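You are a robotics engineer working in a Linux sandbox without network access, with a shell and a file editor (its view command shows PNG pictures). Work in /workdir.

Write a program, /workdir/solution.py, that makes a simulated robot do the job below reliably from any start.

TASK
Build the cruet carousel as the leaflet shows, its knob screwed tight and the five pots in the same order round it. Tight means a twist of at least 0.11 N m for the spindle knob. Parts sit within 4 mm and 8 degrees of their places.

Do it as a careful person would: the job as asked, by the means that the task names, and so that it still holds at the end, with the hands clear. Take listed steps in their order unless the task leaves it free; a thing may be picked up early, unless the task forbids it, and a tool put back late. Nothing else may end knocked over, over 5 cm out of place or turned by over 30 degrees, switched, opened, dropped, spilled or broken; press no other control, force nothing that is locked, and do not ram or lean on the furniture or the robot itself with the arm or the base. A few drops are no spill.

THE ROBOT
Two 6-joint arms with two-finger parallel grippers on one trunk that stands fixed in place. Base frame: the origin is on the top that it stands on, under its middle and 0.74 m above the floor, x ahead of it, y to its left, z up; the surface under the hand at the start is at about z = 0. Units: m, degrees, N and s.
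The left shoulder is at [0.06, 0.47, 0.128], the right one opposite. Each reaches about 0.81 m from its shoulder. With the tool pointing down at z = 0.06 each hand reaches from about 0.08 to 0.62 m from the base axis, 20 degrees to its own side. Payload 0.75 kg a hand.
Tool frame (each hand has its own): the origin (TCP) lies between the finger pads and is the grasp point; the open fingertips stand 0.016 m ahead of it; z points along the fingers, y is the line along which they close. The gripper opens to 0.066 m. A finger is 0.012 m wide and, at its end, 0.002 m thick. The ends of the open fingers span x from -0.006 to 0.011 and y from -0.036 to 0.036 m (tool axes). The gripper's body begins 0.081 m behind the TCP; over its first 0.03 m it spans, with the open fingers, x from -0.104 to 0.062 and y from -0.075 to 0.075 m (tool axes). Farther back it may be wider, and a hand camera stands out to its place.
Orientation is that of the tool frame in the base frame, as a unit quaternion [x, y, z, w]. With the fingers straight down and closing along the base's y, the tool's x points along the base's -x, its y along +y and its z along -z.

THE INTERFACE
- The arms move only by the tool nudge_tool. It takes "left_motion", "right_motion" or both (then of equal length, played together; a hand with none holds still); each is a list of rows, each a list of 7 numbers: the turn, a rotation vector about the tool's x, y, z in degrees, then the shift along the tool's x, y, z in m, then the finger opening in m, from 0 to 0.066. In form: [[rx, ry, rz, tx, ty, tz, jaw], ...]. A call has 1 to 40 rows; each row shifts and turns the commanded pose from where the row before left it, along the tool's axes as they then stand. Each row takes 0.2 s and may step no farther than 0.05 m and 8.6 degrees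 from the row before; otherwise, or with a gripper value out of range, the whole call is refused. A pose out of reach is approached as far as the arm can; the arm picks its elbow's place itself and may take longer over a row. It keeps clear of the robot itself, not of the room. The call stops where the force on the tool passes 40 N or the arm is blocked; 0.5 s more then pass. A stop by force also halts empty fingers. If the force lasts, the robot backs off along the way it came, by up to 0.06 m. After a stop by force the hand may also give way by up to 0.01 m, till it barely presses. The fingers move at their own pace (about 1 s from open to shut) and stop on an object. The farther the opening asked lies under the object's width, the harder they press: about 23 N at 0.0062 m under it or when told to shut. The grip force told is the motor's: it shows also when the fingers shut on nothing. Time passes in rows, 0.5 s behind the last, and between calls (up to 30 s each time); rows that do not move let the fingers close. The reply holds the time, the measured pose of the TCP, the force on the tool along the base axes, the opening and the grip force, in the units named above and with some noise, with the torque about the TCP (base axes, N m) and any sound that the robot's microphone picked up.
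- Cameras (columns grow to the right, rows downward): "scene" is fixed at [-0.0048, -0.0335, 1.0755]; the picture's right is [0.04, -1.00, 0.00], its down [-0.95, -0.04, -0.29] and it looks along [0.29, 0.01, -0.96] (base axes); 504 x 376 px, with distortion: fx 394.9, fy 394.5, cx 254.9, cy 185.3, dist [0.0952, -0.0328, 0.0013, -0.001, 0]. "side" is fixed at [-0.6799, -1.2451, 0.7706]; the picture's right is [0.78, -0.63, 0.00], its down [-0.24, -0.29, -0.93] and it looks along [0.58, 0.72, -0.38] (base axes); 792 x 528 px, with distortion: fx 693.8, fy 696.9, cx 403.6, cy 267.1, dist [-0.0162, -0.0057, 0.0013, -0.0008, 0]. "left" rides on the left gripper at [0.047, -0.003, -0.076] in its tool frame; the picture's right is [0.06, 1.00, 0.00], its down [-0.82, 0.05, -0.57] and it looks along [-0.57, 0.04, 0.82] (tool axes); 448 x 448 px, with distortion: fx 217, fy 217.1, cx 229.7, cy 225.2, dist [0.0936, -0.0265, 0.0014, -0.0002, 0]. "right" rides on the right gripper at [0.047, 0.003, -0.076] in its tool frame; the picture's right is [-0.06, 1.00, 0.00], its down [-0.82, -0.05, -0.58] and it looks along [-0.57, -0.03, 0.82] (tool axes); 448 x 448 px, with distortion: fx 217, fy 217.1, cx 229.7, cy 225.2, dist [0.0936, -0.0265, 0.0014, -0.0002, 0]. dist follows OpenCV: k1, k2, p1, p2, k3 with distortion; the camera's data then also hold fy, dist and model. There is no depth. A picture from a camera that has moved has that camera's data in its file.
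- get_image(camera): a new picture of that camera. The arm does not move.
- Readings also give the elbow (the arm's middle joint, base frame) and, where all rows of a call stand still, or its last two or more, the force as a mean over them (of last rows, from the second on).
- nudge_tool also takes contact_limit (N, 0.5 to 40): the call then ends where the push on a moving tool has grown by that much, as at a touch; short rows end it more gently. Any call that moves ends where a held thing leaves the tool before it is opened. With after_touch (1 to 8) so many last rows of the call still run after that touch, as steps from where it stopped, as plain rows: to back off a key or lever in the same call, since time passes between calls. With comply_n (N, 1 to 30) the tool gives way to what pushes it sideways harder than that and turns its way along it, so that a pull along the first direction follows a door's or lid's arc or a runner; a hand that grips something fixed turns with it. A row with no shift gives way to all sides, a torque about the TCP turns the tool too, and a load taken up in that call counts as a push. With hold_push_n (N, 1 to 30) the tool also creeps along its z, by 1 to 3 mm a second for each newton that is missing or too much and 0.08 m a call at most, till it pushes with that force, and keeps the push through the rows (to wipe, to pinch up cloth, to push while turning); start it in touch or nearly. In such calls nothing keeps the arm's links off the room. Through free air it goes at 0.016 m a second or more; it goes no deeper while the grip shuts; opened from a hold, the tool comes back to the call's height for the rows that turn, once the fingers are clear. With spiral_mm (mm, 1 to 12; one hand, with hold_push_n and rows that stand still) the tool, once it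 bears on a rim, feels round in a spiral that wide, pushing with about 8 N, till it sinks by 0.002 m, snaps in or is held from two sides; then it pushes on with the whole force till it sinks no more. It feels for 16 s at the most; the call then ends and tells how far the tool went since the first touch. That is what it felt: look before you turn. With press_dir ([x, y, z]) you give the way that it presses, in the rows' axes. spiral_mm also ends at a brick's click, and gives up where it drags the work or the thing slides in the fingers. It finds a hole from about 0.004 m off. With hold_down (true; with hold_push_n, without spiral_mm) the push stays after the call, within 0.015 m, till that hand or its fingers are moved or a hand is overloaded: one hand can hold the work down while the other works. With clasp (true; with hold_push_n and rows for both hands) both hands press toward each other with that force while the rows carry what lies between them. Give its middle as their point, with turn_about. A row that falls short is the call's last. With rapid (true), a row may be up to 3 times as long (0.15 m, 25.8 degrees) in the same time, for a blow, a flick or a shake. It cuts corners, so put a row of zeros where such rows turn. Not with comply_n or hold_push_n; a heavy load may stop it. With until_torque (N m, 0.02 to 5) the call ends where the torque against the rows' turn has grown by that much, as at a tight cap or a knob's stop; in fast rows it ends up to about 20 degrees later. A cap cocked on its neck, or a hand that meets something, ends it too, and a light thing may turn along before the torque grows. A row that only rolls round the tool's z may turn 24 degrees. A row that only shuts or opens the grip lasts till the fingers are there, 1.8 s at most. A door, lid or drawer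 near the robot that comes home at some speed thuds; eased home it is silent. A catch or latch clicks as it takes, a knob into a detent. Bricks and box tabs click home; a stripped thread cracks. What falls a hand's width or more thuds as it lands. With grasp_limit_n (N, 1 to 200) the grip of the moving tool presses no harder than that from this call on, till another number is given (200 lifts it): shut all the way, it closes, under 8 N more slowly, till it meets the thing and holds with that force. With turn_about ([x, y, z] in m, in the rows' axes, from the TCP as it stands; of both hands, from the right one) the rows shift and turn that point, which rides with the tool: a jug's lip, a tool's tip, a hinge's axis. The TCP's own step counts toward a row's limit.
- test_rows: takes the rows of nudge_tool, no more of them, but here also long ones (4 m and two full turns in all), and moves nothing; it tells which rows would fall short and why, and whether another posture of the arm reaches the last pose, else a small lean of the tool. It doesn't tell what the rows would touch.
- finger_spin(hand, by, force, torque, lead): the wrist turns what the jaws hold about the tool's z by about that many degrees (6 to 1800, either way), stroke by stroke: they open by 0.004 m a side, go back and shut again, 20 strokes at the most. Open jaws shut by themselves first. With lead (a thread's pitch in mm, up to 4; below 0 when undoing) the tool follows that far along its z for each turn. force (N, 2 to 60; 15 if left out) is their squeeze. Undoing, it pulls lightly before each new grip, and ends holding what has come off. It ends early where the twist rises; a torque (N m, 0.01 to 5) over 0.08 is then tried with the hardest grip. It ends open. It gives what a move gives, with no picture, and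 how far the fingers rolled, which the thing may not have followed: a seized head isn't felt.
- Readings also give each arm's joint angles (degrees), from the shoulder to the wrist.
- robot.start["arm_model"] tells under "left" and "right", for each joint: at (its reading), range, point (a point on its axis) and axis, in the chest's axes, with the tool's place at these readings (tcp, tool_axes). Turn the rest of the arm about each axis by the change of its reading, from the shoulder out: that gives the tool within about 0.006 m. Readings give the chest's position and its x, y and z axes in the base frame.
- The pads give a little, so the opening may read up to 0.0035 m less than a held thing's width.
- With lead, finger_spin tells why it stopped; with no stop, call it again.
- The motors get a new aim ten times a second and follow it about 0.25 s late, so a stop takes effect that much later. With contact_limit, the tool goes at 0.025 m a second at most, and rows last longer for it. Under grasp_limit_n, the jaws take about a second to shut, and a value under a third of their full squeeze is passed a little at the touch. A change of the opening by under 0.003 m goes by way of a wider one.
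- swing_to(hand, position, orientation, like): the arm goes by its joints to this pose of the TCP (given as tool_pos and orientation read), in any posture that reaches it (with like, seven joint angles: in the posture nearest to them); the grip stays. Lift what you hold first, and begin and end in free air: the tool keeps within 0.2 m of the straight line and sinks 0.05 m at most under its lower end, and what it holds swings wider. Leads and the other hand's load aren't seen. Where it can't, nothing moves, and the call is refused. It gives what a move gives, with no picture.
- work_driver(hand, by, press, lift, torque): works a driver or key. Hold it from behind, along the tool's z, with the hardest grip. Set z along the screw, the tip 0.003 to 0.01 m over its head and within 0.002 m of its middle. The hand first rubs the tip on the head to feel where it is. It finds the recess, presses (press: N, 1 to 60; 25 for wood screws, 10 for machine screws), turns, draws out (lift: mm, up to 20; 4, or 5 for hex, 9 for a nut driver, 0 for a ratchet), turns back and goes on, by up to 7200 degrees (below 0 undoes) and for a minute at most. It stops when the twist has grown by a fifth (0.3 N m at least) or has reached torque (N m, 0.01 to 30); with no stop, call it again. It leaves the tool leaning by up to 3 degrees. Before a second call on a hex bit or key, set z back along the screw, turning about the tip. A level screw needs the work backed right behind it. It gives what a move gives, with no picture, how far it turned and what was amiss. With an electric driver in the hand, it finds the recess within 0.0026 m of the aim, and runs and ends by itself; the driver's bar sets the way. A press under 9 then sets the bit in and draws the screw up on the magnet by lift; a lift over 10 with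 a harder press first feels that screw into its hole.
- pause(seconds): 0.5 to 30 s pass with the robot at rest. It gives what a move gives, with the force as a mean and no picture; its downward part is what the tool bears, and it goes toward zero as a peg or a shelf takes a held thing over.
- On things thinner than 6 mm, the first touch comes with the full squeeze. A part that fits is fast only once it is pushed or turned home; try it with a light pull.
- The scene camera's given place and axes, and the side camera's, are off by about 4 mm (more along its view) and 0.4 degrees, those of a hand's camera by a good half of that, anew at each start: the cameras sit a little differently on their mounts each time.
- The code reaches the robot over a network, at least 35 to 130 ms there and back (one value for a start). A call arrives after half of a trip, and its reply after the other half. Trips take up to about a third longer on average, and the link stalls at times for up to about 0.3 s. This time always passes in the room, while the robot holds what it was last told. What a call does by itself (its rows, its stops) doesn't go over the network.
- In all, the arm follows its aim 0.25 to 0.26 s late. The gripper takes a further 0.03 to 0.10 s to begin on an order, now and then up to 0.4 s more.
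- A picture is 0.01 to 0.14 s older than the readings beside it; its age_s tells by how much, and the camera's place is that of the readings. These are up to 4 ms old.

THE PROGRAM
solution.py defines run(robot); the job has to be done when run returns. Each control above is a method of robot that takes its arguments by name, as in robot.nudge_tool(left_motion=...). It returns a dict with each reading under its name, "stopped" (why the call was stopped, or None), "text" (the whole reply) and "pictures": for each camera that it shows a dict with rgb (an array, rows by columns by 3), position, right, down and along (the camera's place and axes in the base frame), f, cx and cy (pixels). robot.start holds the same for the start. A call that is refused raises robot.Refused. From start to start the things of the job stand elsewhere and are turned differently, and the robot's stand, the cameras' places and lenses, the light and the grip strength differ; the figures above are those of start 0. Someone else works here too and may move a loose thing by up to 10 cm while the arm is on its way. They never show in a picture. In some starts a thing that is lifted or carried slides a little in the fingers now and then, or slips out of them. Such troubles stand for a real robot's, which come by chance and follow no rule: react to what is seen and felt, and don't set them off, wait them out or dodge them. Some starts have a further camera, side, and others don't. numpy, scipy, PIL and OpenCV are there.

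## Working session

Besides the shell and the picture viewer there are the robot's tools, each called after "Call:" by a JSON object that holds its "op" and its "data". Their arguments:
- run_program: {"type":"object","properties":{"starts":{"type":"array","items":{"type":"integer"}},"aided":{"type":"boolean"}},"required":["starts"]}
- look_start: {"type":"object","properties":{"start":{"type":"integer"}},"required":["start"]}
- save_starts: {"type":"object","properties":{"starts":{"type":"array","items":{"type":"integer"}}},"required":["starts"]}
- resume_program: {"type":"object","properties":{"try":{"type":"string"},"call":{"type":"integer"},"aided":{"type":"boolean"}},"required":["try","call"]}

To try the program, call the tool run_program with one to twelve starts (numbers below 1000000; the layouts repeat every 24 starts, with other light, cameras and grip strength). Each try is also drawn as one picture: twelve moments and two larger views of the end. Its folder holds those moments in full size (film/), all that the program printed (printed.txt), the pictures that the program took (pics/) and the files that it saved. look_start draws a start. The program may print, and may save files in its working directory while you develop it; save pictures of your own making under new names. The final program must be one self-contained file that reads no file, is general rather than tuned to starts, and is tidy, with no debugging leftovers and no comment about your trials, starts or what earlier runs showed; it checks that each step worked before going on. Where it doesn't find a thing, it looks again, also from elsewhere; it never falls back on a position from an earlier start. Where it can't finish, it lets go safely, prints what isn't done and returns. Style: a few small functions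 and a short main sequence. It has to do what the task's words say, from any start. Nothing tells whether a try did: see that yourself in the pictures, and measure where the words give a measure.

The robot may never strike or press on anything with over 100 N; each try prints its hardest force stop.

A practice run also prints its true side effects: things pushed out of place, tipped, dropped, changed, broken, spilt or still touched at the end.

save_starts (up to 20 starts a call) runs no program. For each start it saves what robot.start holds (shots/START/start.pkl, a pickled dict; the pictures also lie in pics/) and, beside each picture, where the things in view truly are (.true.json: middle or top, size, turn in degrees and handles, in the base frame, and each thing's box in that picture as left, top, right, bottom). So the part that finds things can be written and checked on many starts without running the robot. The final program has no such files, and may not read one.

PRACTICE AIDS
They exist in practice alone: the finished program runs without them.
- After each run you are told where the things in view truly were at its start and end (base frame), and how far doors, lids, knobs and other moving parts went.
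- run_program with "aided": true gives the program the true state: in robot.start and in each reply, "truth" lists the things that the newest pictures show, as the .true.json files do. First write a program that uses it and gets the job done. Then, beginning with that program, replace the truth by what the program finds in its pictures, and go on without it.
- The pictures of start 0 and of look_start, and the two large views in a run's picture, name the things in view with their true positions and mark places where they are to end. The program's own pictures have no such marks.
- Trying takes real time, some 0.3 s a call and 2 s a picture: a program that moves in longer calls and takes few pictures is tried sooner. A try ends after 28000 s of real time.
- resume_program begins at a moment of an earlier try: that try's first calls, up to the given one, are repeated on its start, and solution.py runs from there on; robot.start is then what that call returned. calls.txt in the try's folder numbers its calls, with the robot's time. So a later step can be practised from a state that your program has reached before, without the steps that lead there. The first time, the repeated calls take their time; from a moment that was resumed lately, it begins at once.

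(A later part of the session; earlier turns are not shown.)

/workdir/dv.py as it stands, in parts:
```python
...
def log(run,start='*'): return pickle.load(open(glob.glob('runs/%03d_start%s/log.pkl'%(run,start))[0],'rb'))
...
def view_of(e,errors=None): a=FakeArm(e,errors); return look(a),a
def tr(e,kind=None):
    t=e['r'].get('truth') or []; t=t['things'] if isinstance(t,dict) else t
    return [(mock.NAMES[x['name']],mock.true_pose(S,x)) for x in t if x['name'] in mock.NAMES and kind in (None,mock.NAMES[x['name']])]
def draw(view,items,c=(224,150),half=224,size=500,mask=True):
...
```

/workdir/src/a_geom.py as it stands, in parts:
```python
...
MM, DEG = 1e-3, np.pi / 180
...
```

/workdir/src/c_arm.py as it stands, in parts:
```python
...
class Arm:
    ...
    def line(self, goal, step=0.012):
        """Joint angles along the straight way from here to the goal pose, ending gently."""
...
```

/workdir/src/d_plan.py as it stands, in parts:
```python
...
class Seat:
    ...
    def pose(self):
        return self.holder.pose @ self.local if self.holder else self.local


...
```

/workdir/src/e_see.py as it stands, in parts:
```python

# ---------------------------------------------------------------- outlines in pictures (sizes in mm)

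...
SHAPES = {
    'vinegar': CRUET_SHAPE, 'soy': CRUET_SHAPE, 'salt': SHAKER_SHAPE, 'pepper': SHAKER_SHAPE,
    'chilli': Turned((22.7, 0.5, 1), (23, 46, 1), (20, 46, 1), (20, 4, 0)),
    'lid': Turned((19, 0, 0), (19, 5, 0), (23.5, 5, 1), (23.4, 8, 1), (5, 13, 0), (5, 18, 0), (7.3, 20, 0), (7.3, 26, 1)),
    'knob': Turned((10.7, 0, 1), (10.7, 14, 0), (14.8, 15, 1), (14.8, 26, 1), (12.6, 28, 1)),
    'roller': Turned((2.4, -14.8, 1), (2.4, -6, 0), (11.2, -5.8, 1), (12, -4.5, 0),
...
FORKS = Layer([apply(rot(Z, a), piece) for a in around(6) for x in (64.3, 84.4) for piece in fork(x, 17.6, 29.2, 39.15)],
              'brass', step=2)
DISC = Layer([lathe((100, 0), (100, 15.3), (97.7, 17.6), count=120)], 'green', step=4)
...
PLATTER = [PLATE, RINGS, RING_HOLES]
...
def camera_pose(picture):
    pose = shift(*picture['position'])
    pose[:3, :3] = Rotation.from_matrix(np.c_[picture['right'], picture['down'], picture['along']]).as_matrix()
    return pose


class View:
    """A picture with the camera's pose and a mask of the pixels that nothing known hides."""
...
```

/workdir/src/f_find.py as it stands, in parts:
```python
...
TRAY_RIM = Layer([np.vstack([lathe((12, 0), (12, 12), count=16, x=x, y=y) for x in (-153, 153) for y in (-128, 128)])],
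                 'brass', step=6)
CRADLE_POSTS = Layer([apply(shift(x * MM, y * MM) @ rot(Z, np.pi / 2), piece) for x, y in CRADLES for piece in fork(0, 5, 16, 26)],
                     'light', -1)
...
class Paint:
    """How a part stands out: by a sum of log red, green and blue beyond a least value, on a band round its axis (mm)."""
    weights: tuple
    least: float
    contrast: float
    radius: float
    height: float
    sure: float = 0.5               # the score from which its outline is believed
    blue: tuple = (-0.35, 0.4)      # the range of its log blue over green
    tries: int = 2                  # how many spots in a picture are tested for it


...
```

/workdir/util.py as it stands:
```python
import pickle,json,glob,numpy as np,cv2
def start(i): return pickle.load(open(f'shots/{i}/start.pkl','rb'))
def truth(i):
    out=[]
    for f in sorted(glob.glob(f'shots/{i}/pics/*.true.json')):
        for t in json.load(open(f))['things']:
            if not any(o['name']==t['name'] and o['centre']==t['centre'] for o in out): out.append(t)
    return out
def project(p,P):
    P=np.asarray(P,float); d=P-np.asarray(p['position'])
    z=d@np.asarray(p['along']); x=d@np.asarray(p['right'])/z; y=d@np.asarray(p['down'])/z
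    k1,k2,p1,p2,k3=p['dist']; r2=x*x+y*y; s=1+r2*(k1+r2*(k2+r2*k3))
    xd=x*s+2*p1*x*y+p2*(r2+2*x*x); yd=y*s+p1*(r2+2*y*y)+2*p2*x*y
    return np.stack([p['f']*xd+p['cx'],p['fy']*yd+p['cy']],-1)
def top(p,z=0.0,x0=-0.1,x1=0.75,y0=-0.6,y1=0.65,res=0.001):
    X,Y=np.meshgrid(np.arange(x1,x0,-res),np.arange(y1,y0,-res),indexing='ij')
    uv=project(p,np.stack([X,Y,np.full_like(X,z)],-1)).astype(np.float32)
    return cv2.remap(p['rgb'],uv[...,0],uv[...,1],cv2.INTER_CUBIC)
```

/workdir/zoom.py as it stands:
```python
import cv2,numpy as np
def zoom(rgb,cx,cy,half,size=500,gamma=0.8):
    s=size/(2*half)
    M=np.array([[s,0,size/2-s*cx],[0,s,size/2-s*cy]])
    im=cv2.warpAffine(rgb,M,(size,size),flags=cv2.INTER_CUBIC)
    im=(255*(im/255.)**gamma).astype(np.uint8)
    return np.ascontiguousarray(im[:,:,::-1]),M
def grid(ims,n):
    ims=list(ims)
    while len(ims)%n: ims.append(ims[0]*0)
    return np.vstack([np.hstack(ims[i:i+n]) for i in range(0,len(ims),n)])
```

```bash
cd /workdir; ls runs | tail -3; cat runs/019_start24/notes.txt | cut -c1-250; tail -3 runs/019_start24/calls.txt | cut -c1-300; cut -c1-200 runs/019_start25/notes.txt | head -150
```

```text
017_start38
019_start24
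019_start25
#8 survey [('leaflet', array([516.24, -45.  ]), -4), ('base', array([295.61, -37.94]), 27), ('platter', array([ 367.48, -326.11]), 0), ('roller tray', array([324.01, 245.78]), 0), ('platter tray', array([ 326.15, -324.2 ]), 0)]
#10 sight right 0.8755 498 [-0.03  2.88 -2.24][-12.58  -7.11   0.82]
#10 cal 0.1123 [ 1.01  0.42 -0.28 -2.26 -1.53 -1.06  0.02 -0.01  0.03 -0.02 -0.02] [0.42 1.94 8.47][-513.7   645.73  -83.07]
#12 sight right 0.8394 554 [-0.37  0.02 -0.11][0.02 0.6  0.01]
#12 cal 0.411 [ 0.81  0.31 -0.08 -2.1  -1.78 -1.27 -0.07  0.01  0.12  0.04 -0.03] [-23.41  44.59  11.23][-1093.81   211.1    -61.85]
#14 sight right 0.8826 579 [ 0.21 -0.06 -0.19][-0.52  0.23  0.08]
#14 cal 0.5915 [ 0.79  0.34 -0.17 -2.06 -1.68 -1.28  0.08 -0.03  0.13  0.1  -0.03] [-37.57  39.91   7.99][-884.37  140.57  -22.55]
#16 sight right 0.8618 557 [-0.17  0.1  -0.21][ 0.08 -0.19 -0.09]
#16 cal 0.7501 [ 0.72  0.29 -0.12 -2.08 -1.76 -1.5   0.05 -0.01  0.07  0.11 -0.03] [-38.37  30.59  14.69][-1616.08   364.48   -45.41]
#20 sight left 0.8302 530 [ -2.45   2.17 -60.63][-18.1   -0.85   4.58]
#20 cal 1.359 [  3.79   1.97  -2.44   8.8    4.11 -38.83   0.12  -0.12  -0.21  -0.1   -0.52] [  81.6  -134.35  -33.58][-62977.47 -43919.93    182.97]
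#22 sight left 0.8271 584 [  0.64   4.63 -17.94][-16.91  11.62  -3.92]
#22 cal 4.636 [  5.92   0.47   0.31   8.87  -0.   -33.13   0.21  -0.18  -0.85   1.45  -0.53] [ 103.93  152.67 -104.26][-80925.88 -54292.46   1016.79]
#24 sight left 0.8687 617 [ 3.13 -0.02 39.17][-6.05  3.16 -2.72]
#24 cal 226 [ -0.28  40.75 -82.43  10.78  42.53 -18.39  -0.69  -3.35   2.79  -0.64  -0.16] [-892.53 -239.73  528.91][-29918.85   -759.94 -10001.85]
#26 sight left 0.109 422 [ 0.04  0.74 16.82][-24.93  -0.33  -2.77]
#27 STOPPED nudge_tool stopped in row 11 (left hand): the arm was blocked (upper arm on something outside); the commanded pose is now the measured one
25 49.8 s nudge_tool
26 49.9 s get_image
27 53.0 s nudge_tool
#9 survey [('leaflet', array([534.12, -48.49]), 0), ('base', array([301.93, -47.27]), 26), ('platter', array([ 350.72, -361.69]), 2), ('roller tray', array([319.73, 243.22]), 0), ('platter tray', arra
#11 sight right 0.7417 515 [-0.91 -2.22  1.32][ 14.26   2.15 -10.44]
#11 cal 0.1349 [-0.76 -1.15 -0.01  2.36  1.48  0.82 -0.07 -0.   -0.03  0.03  0.01] [  1.26   0.15 -10.84][-377.45 -366.68  106.48]
#13 sight right 0.8336 565 [ 0.07 -0.25  0.12][-0.97  4.65  0.04]
#13 cal 0.4732 [-0.94 -1.51  0.67  2.38  1.25  0.68 -0.09  0.03 -0.14 -0.06 -0.03] [ 36.53 119.3  -17.05][1290.43  -81.34  200.21]
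#15 sight right 0.8735 577 [ 0.12 -0.08  0.15][0.95 0.38 0.16]
#15 cal 0.8753 [-0.75 -1.6   0.99  2.37  0.99  1.11  0.03  0.09 -0.13 -0.06 -0.02] [ 54.21 117.61 -69.57][2529.76 -441.98  582.73]
#17 sight right 0.8486 568 [-0.15  0.1  -0.19][-0.47 -0.67 -0.06]
#17 cal 0.757 [-0.71 -1.28  0.43  2.34  1.16  1.25  0.06  0.06 -0.18 -0.04 -0.02] [ 55.61 118.62 -70.6 ][ 2059.05 -1881.55   541.89]
#21 sight left 0.8654 557 [ 0.7  -2.17  1.12][11.36  5.16 -1.21]
#21 cal 0.1376 [-0.   -0.09 -0.2  -2.35  0.56  0.47 -0.   -0.01  0.04  0.01  0.  ] [-4.79  6.23 -3.81][4538.47 -103.17   48.15]
#23 sight left 0.821 581 [ 0.11 -0.64  0.84][ 2.99 -1.45  0.48]
#23 cal 0.2428 [ 0.33 -0.18  0.06 -2.78  0.68  1.15 -0.12  0.   -0.11 -0.22  0.03] [-73.01 -22.01   0.37][3896.09 -276.4    72.8 ]
#25 sight left 0.8602 665 [ 0.03 -0.09  0.36][-0.22  0.54 -0.04]
#25 cal 0.3834 [ 0.26 -0.12 -0.17 -2.77  0.89  0.92 -0.16  0.   -0.12 -0.21  0.02] [-77.64 -21.99  31.26][4439.92   59.16 -183.88]
#27 sight left 0.8519 567 [ 0.29 -0.32  0.63][ 0.01  0.18 -0.06]
#27 cal 0.6947 [ 0.38 -0.18 -0.07 -2.94  0.77  1.16 -0.13 -0.01 -0.14 -0.08  0.03] [-106.49  -32.21   26.53][4186.7   148.38 -200.78]
#31 sweep right [ 0.15 -0.21  0.  ] 329 [] missing ['vinegar', 'soy', 'salt', 'pepper', 'chilli', 'lid', 'knob', 'roller']
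#33 sweep right [ 0.35 -0.05  0.02] 307 ['roller', 'roller'] missing ['vinegar', 'soy', 'salt', 'pepper', 'chilli', 'lid', 'knob', 'roller']
#35 sweep right [ 0.27 -0.01  0.02] 300 ['soy', 'roller', 'roller', 'roller'] missing ['vinegar', 'salt', 'pepper', 'chilli', 'lid', 'knob', 'roller']
#37 sweep right [ 0.15 -0.01  0.  ] 292 ['soy', 'roller', 'knob', 'roller'] missing ['vinegar', 'salt', 'pepper', 'chilli', 'lid', 'roller']
#39 sweep right [ 0.59 -0.37  0.  ] 269 [] missing ['vinegar', 'salt', 'pepper', 'chilli', 'lid', 'roller']
#41 sweep right [ 0.51 -0.25  0.  ] 256 [] missing ['vinegar', 'salt', 'pepper', 'chilli', 'lid', 'roller']
#43 sweep right [ 0.39 -0.01  0.02] 252 ['roller', 'roller'] missing ['vinegar', 'salt', 'pepper', 'chilli', 'lid', 'roller']
#45 sweep right [ 0.31 -0.09  0.02] 247 ['roller', 'roller'] missing ['vinegar', 'salt', 'pepper', 'chilli', 'lid', 'roller']
#47 sweep right [ 0.11 -0.29  0.  ] 236 ['lid'] missing ['vinegar', 'salt', 'pepper', 'chilli', 'roller']
#49 sweep right [ 0.23 -0.29  0.  ] 231 ['lid'] missing ['vinegar', 'salt', 'pepper', 'chilli', 'roller']
#51 sweep right [ 0.19 -0.33  0.  ] 226 ['lid'] missing ['vinegar', 'salt', 'pepper', 'chilli', 'roller']
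#53 sweep right [ 0.11 -0.09  0.  ] 221 ['roller', 'knob'] missing ['vinegar', 'salt', 'pepper', 'chilli', 'roller']
#56 sweep left [0.15 0.23 0.  ] 203 ['chilli', 'roller', 'roller', 'roller', 'roller'] missing ['vinegar', 'salt', 'pepper', 'roller']
#58 sweep left [0.31 0.31 0.  ] 182 ['chilli', 'soy', 'vinegar', 'salt', 'roller', 'roller', 'roller'] missing ['pepper']
#60 sweep left [0.59 0.39 0.  ] 151 [] missing ['pepper']
#62 sweep left [0.43 0.27 0.  ] 139 ['vinegar', 'chilli', 'soy', 'salt', 'roller'] missing ['pepper']
#64 sweep left [0.27 0.35 0.  ] 126 ['chilli', 'vinegar', 'soy', 'salt', 'roller', 'roller'] missing ['pepper']
#66 sweep left [0.35 0.23 0.  ] 120 ['chilli', 'soy', 'salt', 'roller', 'roller', 'roller', 'roller'] missing ['pepper']
#68 sweep left [0.23 0.15 0.  ] 113 ['soy', 'chilli', 'roller', 'roller', 'roller', 'knob', 'roller'] missing ['pepper']
#70 sweep left [0.15 0.31 0.  ] 102 ['roller', 'roller', 'roller'] missing ['pepper']
#72 sweep left [0.27 0.51 0.  ] 92 ['chilli', 'pepper', 'roller', 'roller'] missing []
#72 checkpoint 72_roller cpu 66
#74 choice roller left 8.408 0 10.05 True
#76 pick change [0.03 0.08 3.26][-0.14  0.38  0.03]
#78 pick error [0.07 0.02 0.2 ][ 0.38  0.6  -1.53]
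#79 width 0.0224
#81 held roller 0.4397 [ 0.03  0.53 -0.16][ 1.4  -0.06  0.64]
#81 refit base 0.8834 386 [-0.06  0.11  0.46][0.75 0.63 0.13]
#82 before trim [0.08 0.09 0.1 ][-1.11  0.56 -1.4 ]
#84 hover error [-0.22  0.01  0.07][ 0.2  -0.06 -0.7 ]
#85 put error [-0.07 -0.3  -0.35][0.5  0.37 0.39]
#89 refit base 0.7863 365 [-0.35  0.08 -0.01][-0.91  0.   -0.16]
#89 seated roller 0.5427 [-1.91  3.9  -0.4 ][ 0.38 -0.12 -0.24] 4.36
#89 checkpoint 89_roller cpu 81
#92 choice roller right 3.601 0 0.007465 True
#94 pick change [-0.02 -0.    1.99][0.15 0.02 0.4 ]
#96 pick error [0.23 0.11 0.03][0.38 1.57 2.62]
#97 width 0.0218
#99 held roller 0.5263 [0.   1.12 0.16][-0.02  0.03  1.06]
#99 refit base 0.75 284 [ 1.48 -1.12 -0.84][0.87 0.79 1.58]
#100 before trim [0.14 0.39 0.06][ 0.55 -0.05 -0.15]
#100 hover error [0.14 0.39 0.06][ 0.55 -0.05 -0.15]
#101 put error [-0.16 -0.1  -0.12][ 0.57 -0.15 -0.08]
#105 refit base 0.7527 364 [-0.42 -0.06  0.33][-0.29 -0.07  0.46]
#105 seated roller 0.4254 [-1.37 -1.98 -0.4 ][-0.37  0.47 -0.12] 2.446
#105 checkpoint 105_roller cpu 99
#108 choice roller left 7.722 0 0.07007 True
#110 TROUBLE the roller is not where it was
#110 checkpoint 110_roller cpu 108
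#112 choice roller left 8.537 0.006 7.499 False
#114 pick change [ 0.07 -0.05  0.  ][-0.07  0.1   0.42]
#116 pick error [-0.29 -0.21  0.27][0.97 0.29 0.52]
#117 width 0.0108
#118 STOPPED nudge_tool stopped in row 31 (left hand): the held thing left the tool; the commanded pose is now the measured one
#118 TROUBLE the left arm was stopped: stopped in row 31 (left hand): the held thing left the tool; the commanded pose is now the measured one
#119 checkpoint 119_roller cpu 198
#123 TROUBLE the roller is not where it was
#123 checkpoint 123_roller cpu 202
#126 choice roller left 7.571 0 0.02806 True
#128 pick change [ 0.08 -0.02 -3.6 ][ 0.56 -0.3  -0.68]
#130 pick error [-0.12 -0.03 -0.32][-1.07 -1.39  0.  ]
#131 width 0.0222
#133 held roller 0.6177 [0.01 1.18 0.49][-0.9  -0.05 -0.28]
#133 refit base 0.748 250 [-1.13 -0.62  0.81][-0.49 -2.09  1.6 ]
#134 before trim [ 0.24  0.43 -0.39][-0.32 -0.02 -2.25]
#134 hover error [ 0.24  0.43 -0.39][-0.32 -0.02 -2.25]
#135 put error [-0.29 -0.24 -0.1 ][ 0.08 -0.83  4.56]
#139 refit base 0.7215 316 [ 0.21  0.17 -0.17][-0.6   0.16  1.63]
#139 seated roller 0.5175 [ 1.33 -2.64  0.86][ 0.24 -1.06  0.01] 3.076
#139 checkpoint 139_roller cpu 213
#141 choice roller left 9.579 0 0.08872 True
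#143 pick change [ 0.07  0.02 -8.45][-0.05  0.05  0.29]
#145 pick error [-0.11  0.21 -0.08][-0.29  0.02  0.17]
#146 width 0.0228
#148 held roller 0.4316 [ 0.14 -5.9  -2.99][-0.34 -0.51 -0.46]
#148 refit base 0.7313 294 [-0.64  0.36 -0.29][1.63 1.96 0.41]
#149 before trim [-0.3  -0.19 -0.05][-0.33 -2.47  1.63]
#151 hover error [ 0.47  0.11 -0.12][-0.03 -0.01  1.37]
#152 put error [-0.09  0.01  0.45][-0.14 -0.88 -0.64]
#156 refit base 0.752 371 [ 0.07 -0.27  0.25][-0.33 -0.62  0.27]
#156 seated roller 0.5551 [ 0.73  1.07 -0.1 ][ 0.09 -0.86 -0.06] 1.294
#156 checkpoint 156_roller cpu 226
#159 choice roller right 6.774 0 44.52 True
#161 pick change [-35.72 -80.57  -8.75][-9.27  6.45  4.7 ]
#161 TROUBLE the roller has been moved
#161 checkpoint 161_roller cpu 237
#163 TROUBLE the roller is not where it was
#163 checkpoint 163_roller cpu 240
#165 TROUBLE the roller is not where it was
#165 checkpoint 165_roller cpu 245
#168 TROUBLE the roller is not where it was
#168 checkpoint 168_roller cpu 249
#170 choice roller left 9.287 0 0.06406 True
#172 TROUBLE the roller is not where it was
#172 checkpoint 172_roller cpu 256
#174 sweep left [0.13 0.2  0.  ] 321 ['roller'] missing ['roller']
#176 sweep left [0.29 0.32 0.  ] 305 ['chilli', 'soy'] missing ['roller']
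#178 sweep left [0.49 0.44 0.  ] 268 ['vinegar'] missing ['roller']
#180 sweep left [0.37 0.16 0.  ] 250 [] missing ['roller']
#182 sweep left [0.37 0.   0.02] 236 [] missing ['roller']
#184 sweep left [0.21 0.   0.  ] 219 ['knob'] missing ['roller']
#186 sweep left [0.29 0.   0.02] 216 [] missing ['roller']
#188 sweep left [0.61 0.28 0.  ] 204 ['vinegar', 'salt'] missing ['roller']
#190 sweep left [0.53 0.24 0.  ] 195 ['vinegar', 'salt'] missing ['roller']
#192 sweep left [0.33 0.52 0.  ] 181 ['chilli', 'pepper', 'roller'] missing []
#194 choice roller left 9.464 0 0.06078 True
#196 pick change [ 0.1  -0.09 -0.64][0.67 0.7  0.89]
#198 pick error [-0.04  0.01 -0.21][ 0.83 -0.1  -0.33]
#199 width 0.0225
#202 held roller 0.6722 [-0.    1.22 -0.08][-1.84 -0.34  1.46]
#202 refit base 0.9077 271 [ 0.23 -0.16 -0.15][-0.1  -0.77  0.48]
#203 before trim [-0.33 -0.1   0.1 ][-0.09 -1.48  2.14]
#204 hover error [0.23 0.2  0.03][ 0.44 -0.07  2.28]
#205 put error [-0.1  -0.09  0.07][-0.   -0.08  0.44]
#209 refit base 0.6381 362 [ 0.13 -0.41  0.04][-0.62 -0.04  0.31]
#209 seated roller 0.5365 [ 3.22 -0.25 -0.49][ 0.59 -0.66 -0.07] 3.268
#209 checkpoint 209_roller cpu 284
#210 STOPPED nudge_tool stopped in row 18 (left hand): the force on the tool passed its limit at 40 N (the readings are from after the stop); the commanded pose is now the measured one
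#210 TROUBLE the left arm was stopped: stopped in row 18 (left hand): the force on the tool passed its limit at 40 N (the readings are from after the stop); the commanded pose is now the measured one
#210 checkpoint 210_roller cpu 307
#212 STOPPED nudge_tool stopped in row 3 (left hand): the force on the tool passed its limit at 40 N (the readings are from after the stop); the commanded pose is now the measured one
#212 TROUBLE the left arm was stopped: stopped in row 3 (left hand): the force on the tool passed its limit at 40 N (the readings are from after the stop); the commanded pose is now the measured one
#212 checkpoint 212_roller cpu 331
#215 TROUBLE the roller is not where it was
#215 checkpoint 215_roller cpu 349
#217 sweep left [0.57 0.46 0.  ] 328 [] missing ['roller']
#219 sweep left [0.33 0.46 0.  ] 299 ['vinegar'] missing ['roller']
#221 sweep left [0.25 0.22 0.  ] 273 ['chilli', 'soy'] missing ['roller']
#223 sweep left [0.21 0.02 0.  ] 256 ['knob'] missing ['roller']
#225 sweep left [0.37 0.02 0.02] 247 [] missing ['roller']
#227 sweep left [0.45 0.22 0.  ] 239 ['soy', 'salt'] missing ['roller']
#229 sweep left [0.29 0.3  0.  ] 233 ['chilli', 'soy'] missing ['roller']
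#231 sweep left [0.09 0.3  0.  ] 210 ['knob'] missing ['roller']
```

View /workdir/runs/019_start24/film.png

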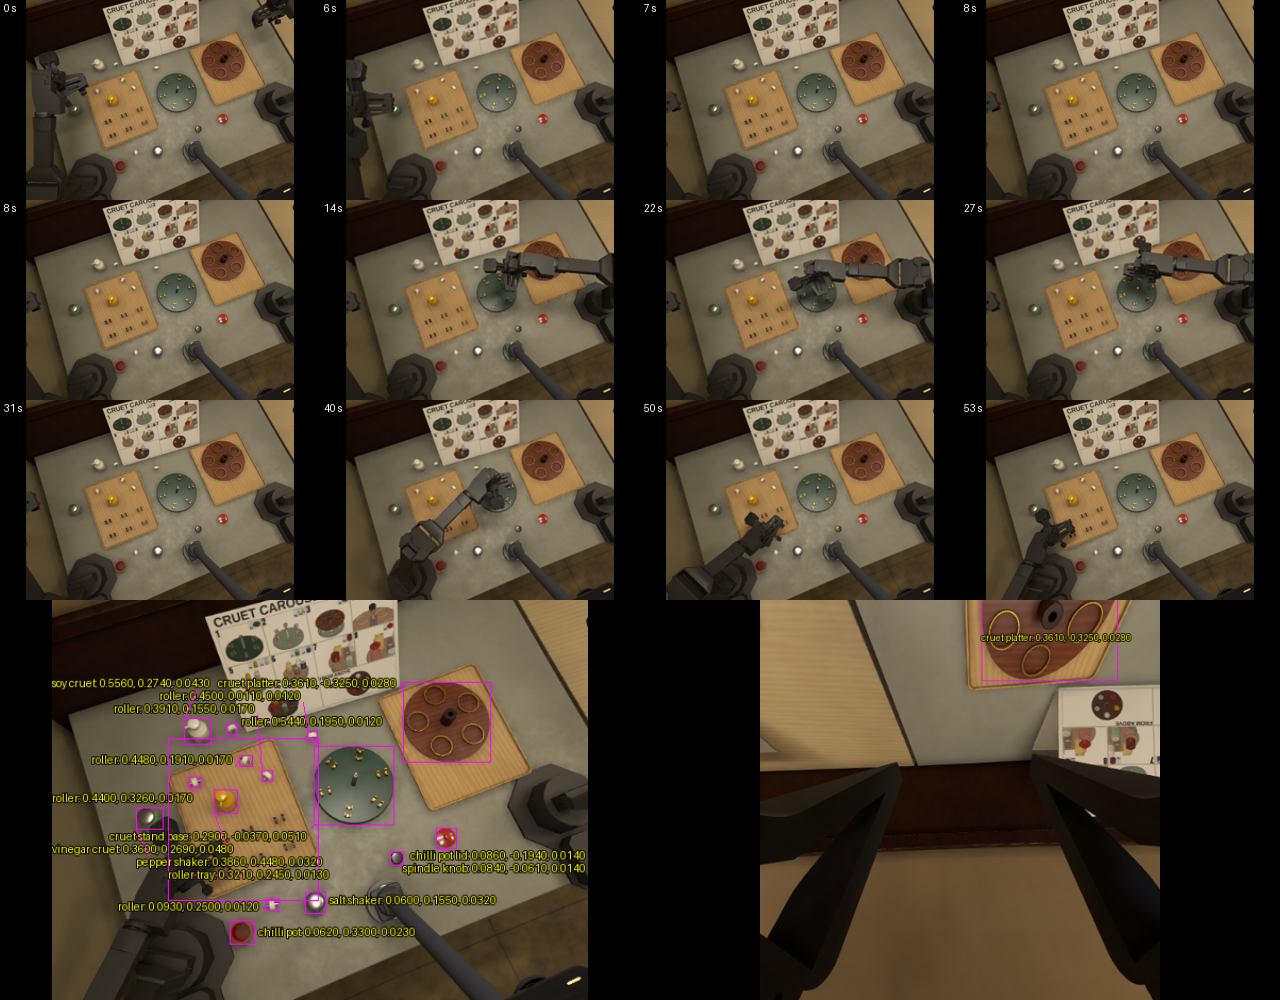

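```bash
cd /workdir && cut -c1-170 runs/019_start25/notes.txt | tail -n +151 | grep -v "sweep\|checkpoint"; cat > ev.py <<'E'
"""usage: ev.py run start n1,n2,...  : pictures with what the world believed afterwards"""
from dv import *
L=log(int(sys.argv[1]),sys.argv[2]); ns=list(map(int,sys.argv[3].split(','))); ims=[]; size=int(sys.argv[4]) if len(sys.argv)>4 else 400
for i,e in enumerate(L):
    if e['n'] in ns and e['name']=='get_image':
        if e['kw']['camera']=='scene': pic=e['r']['pictures']['scene']; v=View(pic,camera_pose(pic))
        else: v,a=view_of(e)
        def items(es,col): return [([SHAPES[k]] if k in SHAPES else {'base':[DISC,FORKS],'platter':PLATTER,'roller tray':[TRAY_RIM,CRADLE_POSTS]}[k],p,col) for k,p,f in es if (k in SHAPES or k in('base','platter','roller tray')) and (p[:3,3]-v.pose[:3,3])@v.pose[:3,Z]>0.03]
        nxt=L[min(i+1,len(L)-1)]
        im=draw(v,items(e['things'],(255,255,0))+items(nxt['things'],(255,0,255)),(224,170),170 if len(sys.argv)>5 else 224,size,False); cv2.putText(im,str(e['n']),(2,14),0,0.5,(0,255,255)); ims.append(im)
        print(e['n'],'believed',[(k,(p[:3,3]/MM).round().tolist()) for k,p,f in nxt['things'] if k=='roller' and not f],'true',[(p[:3,3]/MM).round().tolist() for k,p in tr(e,'roller') if abs(p[2,3]-0.032)>0.002])
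cv2.imwrite('v/c.png',grid(ims,min(len(ims),1600//size)))
E
python ev.py 19 25 108,110,112,114,123,159,161,163,165,168,170,172
```

```text
#240 choice roller right 6.788 0 44.52 True
#242 pick change [-0.05 -0.13 -1.32][-4.82  4.64 -1.36]
#245 pick error [ 0.25  0.29 -0.27][ 5.11 -0.05  6.56]
#246 STOPPED nudge_tool stopped in row 1 (right hand): the force on the tool passed its limit at 40 N (the readings are from after the stop); the commanded pose is now th
#246 width 0.0267
#248 TROUBLE the grip on the roller did not take
#250 choice roller right 6.829 0 34.03 True
#252 pick change [ -9.41 -43.04   1.73][-8.37  3.79  2.86]
#252 TROUBLE the roller has been moved
#254 choice roller right 7.261 0 33.95 True
#256 pick change [ -9.87 -42.85   2.52][-8.3   4.35  3.22]
#256 TROUBLE the roller has been moved
#258 choice roller right 7.255 0 33.94 True
#260 pick change [ -9.86 -42.86   1.13][-8.77  4.6   3.21]
#260 TROUBLE the roller has been moved
#262 choice roller right 7.299 0 33.95 True
#264 pick change [ -9.77 -42.87   1.44][-8.63  4.16  2.92]
#264 TROUBLE the roller has been moved
#266 choice roller right 7.273 0 33.94 True
#268 pick change [ -9.9  -42.84   2.01][-8.39  4.49  3.2 ]
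#268 TROUBLE the roller has been moved
#270 choice roller right 7.346 0 33.96 True
#272 pick change [-10.7  -42.69   3.59][-8.2   4.87  3.15]
#272 TROUBLE the roller has been moved
#274 choice roller right 7.201 0 33.94 True
#276 pick change [ -9.59 -42.9    1.84][-8.95  4.34  3.13]
#276 TROUBLE the roller has been moved
#278 choice roller right 7.313 0 33.96 True
#280 pick change [-10.44 -42.75   2.22][-7.82  4.88  3.39]
#280 TROUBLE the roller has been moved
#282 choice roller right 7.341 0 33.96 True
#284 pick change [-10.7  -42.7    3.05][-8.17  4.82  3.55]
#284 TROUBLE the roller has been moved
108 believed [('roller', [379.0, 357.0, 17.0]), ('roller', [312.0, 271.0, 17.0]), ('roller', [99.0, 160.0, 11.0]), ('roller', [246.0, 168.0, 17.0])] true [[310.0, 267.0, 17.0], [378.0, 360.0, 17.0], [246.0, 169.0, 17.0], [99.0, 160.0, 12.0]]
110 believed [('roller', [111.0, 200.0, 11.0]), ('roller', [379.0, 357.0, 17.0]), ('roller', [312.0, 271.0, 17.0]), ('roller', [246.0, 168.0, 17.0])] true [[310.0, 267.0, 17.0], [378.0, 360.0, 17.0], [246.0, 169.0, 17.0], [112.0, 203.0, 12.0]]
112 believed [('roller', [111.0, 200.0, 11.0]), ('roller', [379.0, 357.0, 17.0]), ('roller', [310.0, 264.0, 17.0]), ('roller', [245.0, 168.0, 16.0])] true [[310.0, 267.0, 17.0], [378.0, 360.0, 17.0], [246.0, 169.0, 17.0], [120.0, 226.0, 12.0]]
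114 believed [('roller', [111.0, 200.0, 11.0]), ('roller', [379.0, 357.0, 17.0]), ('roller', [309.0, 263.0, 18.0]), ('roller', [245.0, 168.0, 17.0])] true [[310.0, 267.0, 17.0], [378.0, 360.0, 17.0], [246.0, 169.0, 17.0], [120.0, 226.0, 12.0]]
123 believed [('roller', [117.0, -120.0, 12.0]), ('roller', [111.0, 200.0, 11.0]), ('roller', [379.0, 357.0, 17.0]), ('roller', [309.0, 263.0, 18.0])] true [[310.0, 267.0, 17.0], [378.0, 360.0, 17.0], [119.0, -115.0, 12.0], [120.0, 226.0, 12.0]]
159 believed [('roller', [379.0, -82.0, 29.0]), ('roller', [121.0, 224.0, 12.0]), ('roller', [118.0, -120.0, 12.0]), ('roller', [111.0, 200.0, 11.0])] true [[119.0, -115.0, 12.0], [120.0, 226.0, 12.0]]
161 believed [('roller', [379.0, -82.0, 29.0]), ('roller', [121.0, 224.0, 12.0]), ('roller', [119.0, -118.0, 12.0]), ('roller', [111.0, 200.0, 11.0])] true [[119.0, -115.0, 12.0], [120.0, 226.0, 12.0]]
163 believed [('roller', [379.0, -82.0, 29.0]), ('roller', [121.0, 224.0, 12.0]), ('roller', [111.0, 200.0, 11.0])] true [[119.0, -115.0, 12.0], [120.0, 226.0, 12.0]]
165 believed [('roller', [121.0, 224.0, 12.0]), ('roller', [111.0, 200.0, 11.0])] true [[119.0, -115.0, 12.0], [120.0, 226.0, 12.0]]
168 believed [('roller', [121.0, 225.0, 12.0])] true [[119.0, -115.0, 12.0], [120.0, 226.0, 12.0]]
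170 believed [('roller', [120.0, 226.0, 11.0])] true [[119.0, -115.0, 12.0], [120.0, 226.0, 12.0]]
172 believed [] true [[119.0, -115.0, 12.0], [120.0, 226.0, 12.0]]
```

View /workdir/v/c.png

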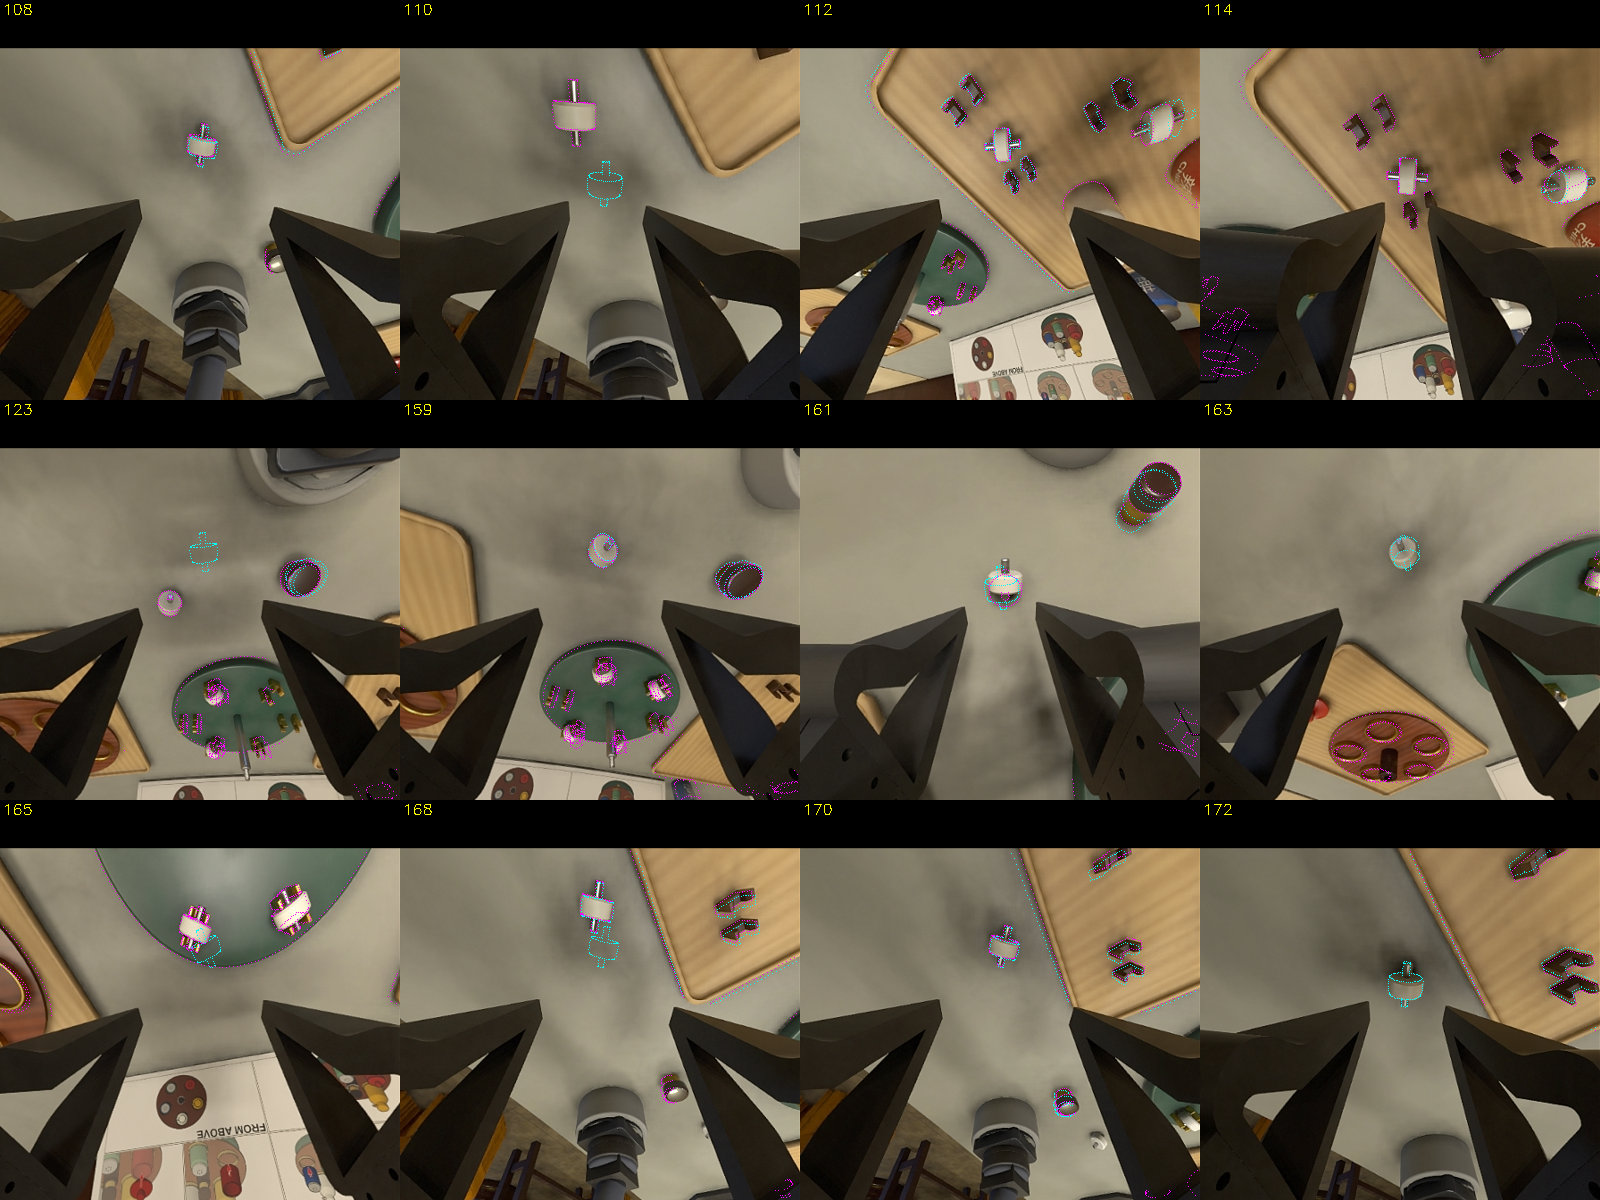

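```bash
cd /workdir && cat > t28.py <<'E'
from dv import *
L=log(19,25)
for e in L:
    if e['n'] in (209,210,211,212,213,214,245,246):
        a=e['arms']; r=e['r']; s='left' if e['n']<240 else 'right'
        print(e['n'],e['name'],len(e['kw'].get(s+'_motion',[])),r.get(s+'_tool_pos'),r.get(s+'_joint angles'),r.get(s+'_ft_force'),r.get(s+'_elbow'),[(k,(p[:3,3]/MM).round().tolist()) for k,p,f in e['things'] if k=='roller' and not f])
E
python t28.py; ls runs/019_start25/film; python ev.py 19 25 192,194,209,215,240,242,250,252 400 z
```

```text
209 get_image 0 None None None None [('roller', [624.0, 598.0, 12.0])]
210 nudge_tool 19 [0.5898, 0.5358, 0.1483] [-6.3, 17.7, 0.0, 86.2, -2.7, 47.9, -3.5] [-7.7, -0.7, -4.1] [0.2098, 0.4858, 0.396] [('roller', [624.0, 598.0, 12.0])]
211 swing_to 0 [0.5902, 0.536, 0.1488] [-6.3, 17.8, 0.0, 85.9, -3.0, 48.1, -3.2] [7.9, 0.7, 1.0] [0.2098, 0.4858, 0.396] [('roller', [624.0, 598.0, 12.0])]
212 nudge_tool 3 [0.5898, 0.5341, 0.1337] [-6.5, 17.7, 0.0, 89.5, -1.7, 43.0, -8.7] [-3.9, -0.3, -2.8] [0.208, 0.4866, 0.3977] [('roller', [624.0, 598.0, 12.0])]
213 swing_to 0 [0.5901, 0.5348, 0.1348] [-6.5, 17.7, 0.0, 89.3, -1.8, 43.3, -8.4] [5.1, 1.5, -0.5] [0.208, 0.4866, 0.3977] [('roller', [624.0, 598.0, 12.0])]
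214 nudge_tool 3 [0.5905, 0.534, 0.1277] [-6.5, 17.6, 0.0, 91.3, -1.4, 40.1, -11.4] [-6.1, -33.5, 15.3] [0.208, 0.4866, 0.3977] [('roller', [624.0, 598.0, 12.0])]
245 nudge_tool 3 [0.1233, -0.1192, 0.0087] [57.6, 19.3, 0.0, 122.5, 53.6, 56.9, 38.7] [13.0, -9.3, 24.4] [0.1408, -0.338, 0.3904] [('roller', [113.0, -114.0, 10.0])]
246 nudge_tool 1 [0.1205, -0.1183, 0.0078] [58.0, 19.3, 0.0, 122.8, 54.2, 56.6, 39.2] [-1.2, 4.0, -0.6] [0.142, -0.3401, 0.3931] [('roller', [113.0, -114.0, 10.0])]
00_0s.png
01_12s.png
02_52s.png
03_80s.png
04_123s.png
05_170s.png
06_246s.png
07_359s.png
08_497s.png
09_628s.png
10_826s.png
11_874s.png
192 believed [('roller', [624.0, 598.0, 12.0]), ('roller', [120.0, 226.0, 12.0])] true [[119.0, -115.0, 12.0], [120.0, 226.0, 12.0]]
194 believed [('roller', [624.0, 598.0, 12.0]), ('roller', [120.0, 226.0, 11.0])] true [[119.0, -115.0, 12.0], [120.0, 226.0, 12.0]]
209 believed [('roller', [624.0, 598.0, 12.0])] true [[119.0, -115.0, 12.0]]
215 believed [] true [[119.0, -115.0, 12.0]]
240 believed [('roller', [118.0, -119.0, 12.0])] true [[119.0, -115.0, 12.0]]
242 believed [('roller', [113.0, -114.0, 10.0])] true [[119.0, -115.0, 12.0]]
250 believed [('roller', [117.0, -117.0, 12.0])] true [[118.0, -113.0, 12.0]]
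252 believed [('roller', [114.0, -115.0, 11.0])] true [[118.0, -113.0, 12.0]]
```

View /workdir/v/c.png

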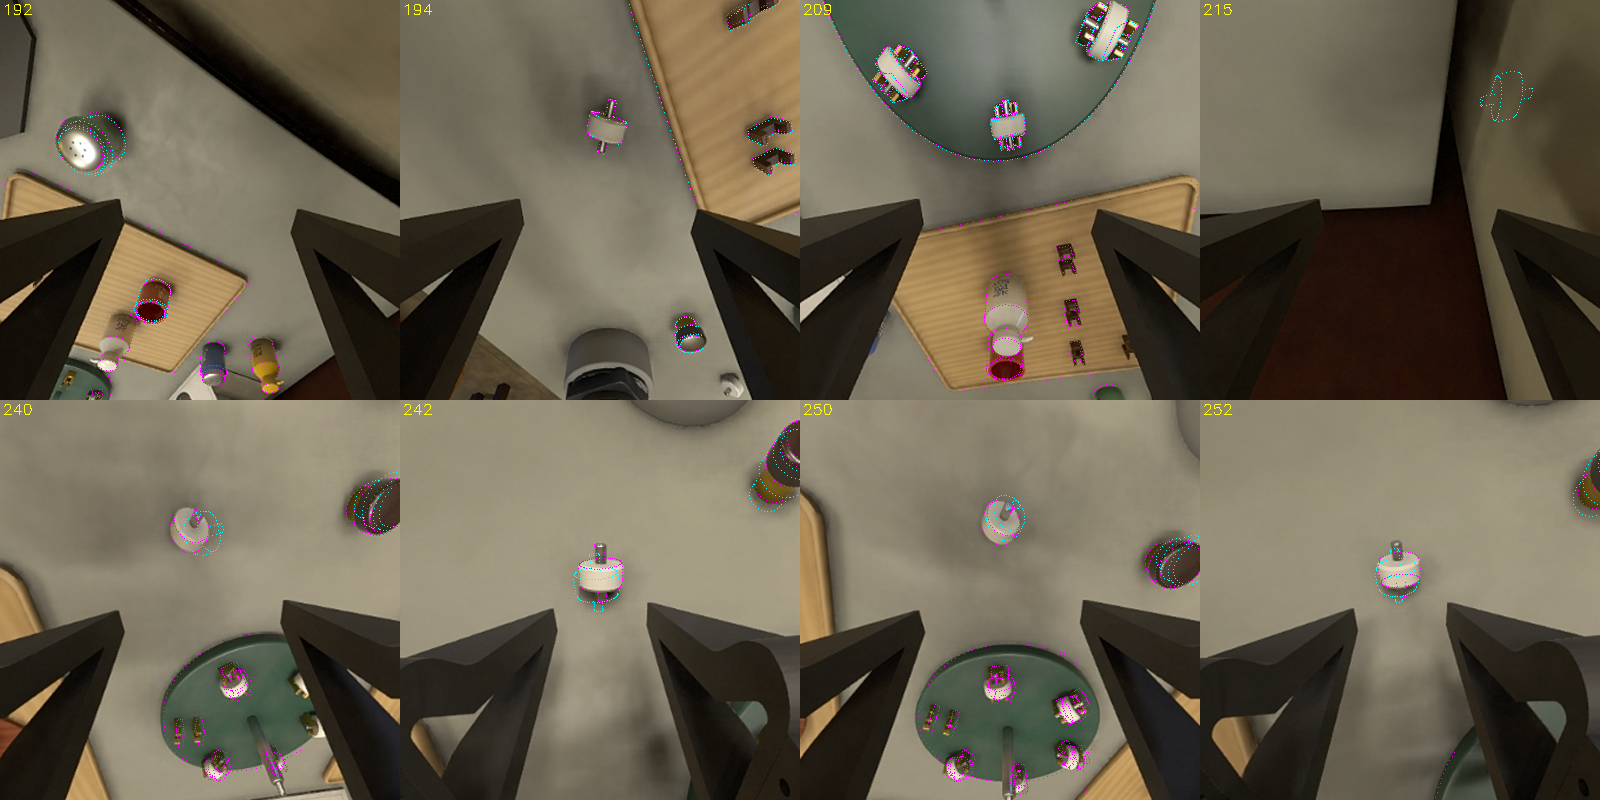

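```bash
cd /workdir && cat > t29.py <<'E'
from dv import *
from util import start,truth,top
ims=[]
for i in list(range(12))+[14,15,22,23,100,119,118,117]:
    s=start(i); pic=s['pictures']['scene']
    im=np.ascontiguousarray(top(pic,0,-0.2,0.95,-0.85,0.85,0.0043)[...,::-1])
    for x in (0.7,0.8,-0.1): cv2.line(im,(0,int((0.95-x)/0.0043)),(im.shape[1],int((0.95-x)/0.0043)),(0,255,255),1)
    for y in (0.6,0.7,-0.6): cv2.line(im,(int((0.85-y)/0.0043),0),(int((0.85-y)/0.0043),im.shape[0]),(0,255,255),1)
    cv2.putText(im,str(i),(2,14),0,0.5,(0,255,255)); ims.append(im)
cv2.imwrite('v/c.png',grid(ims,4))
E
python t29.py
```

```text
(no output)
```

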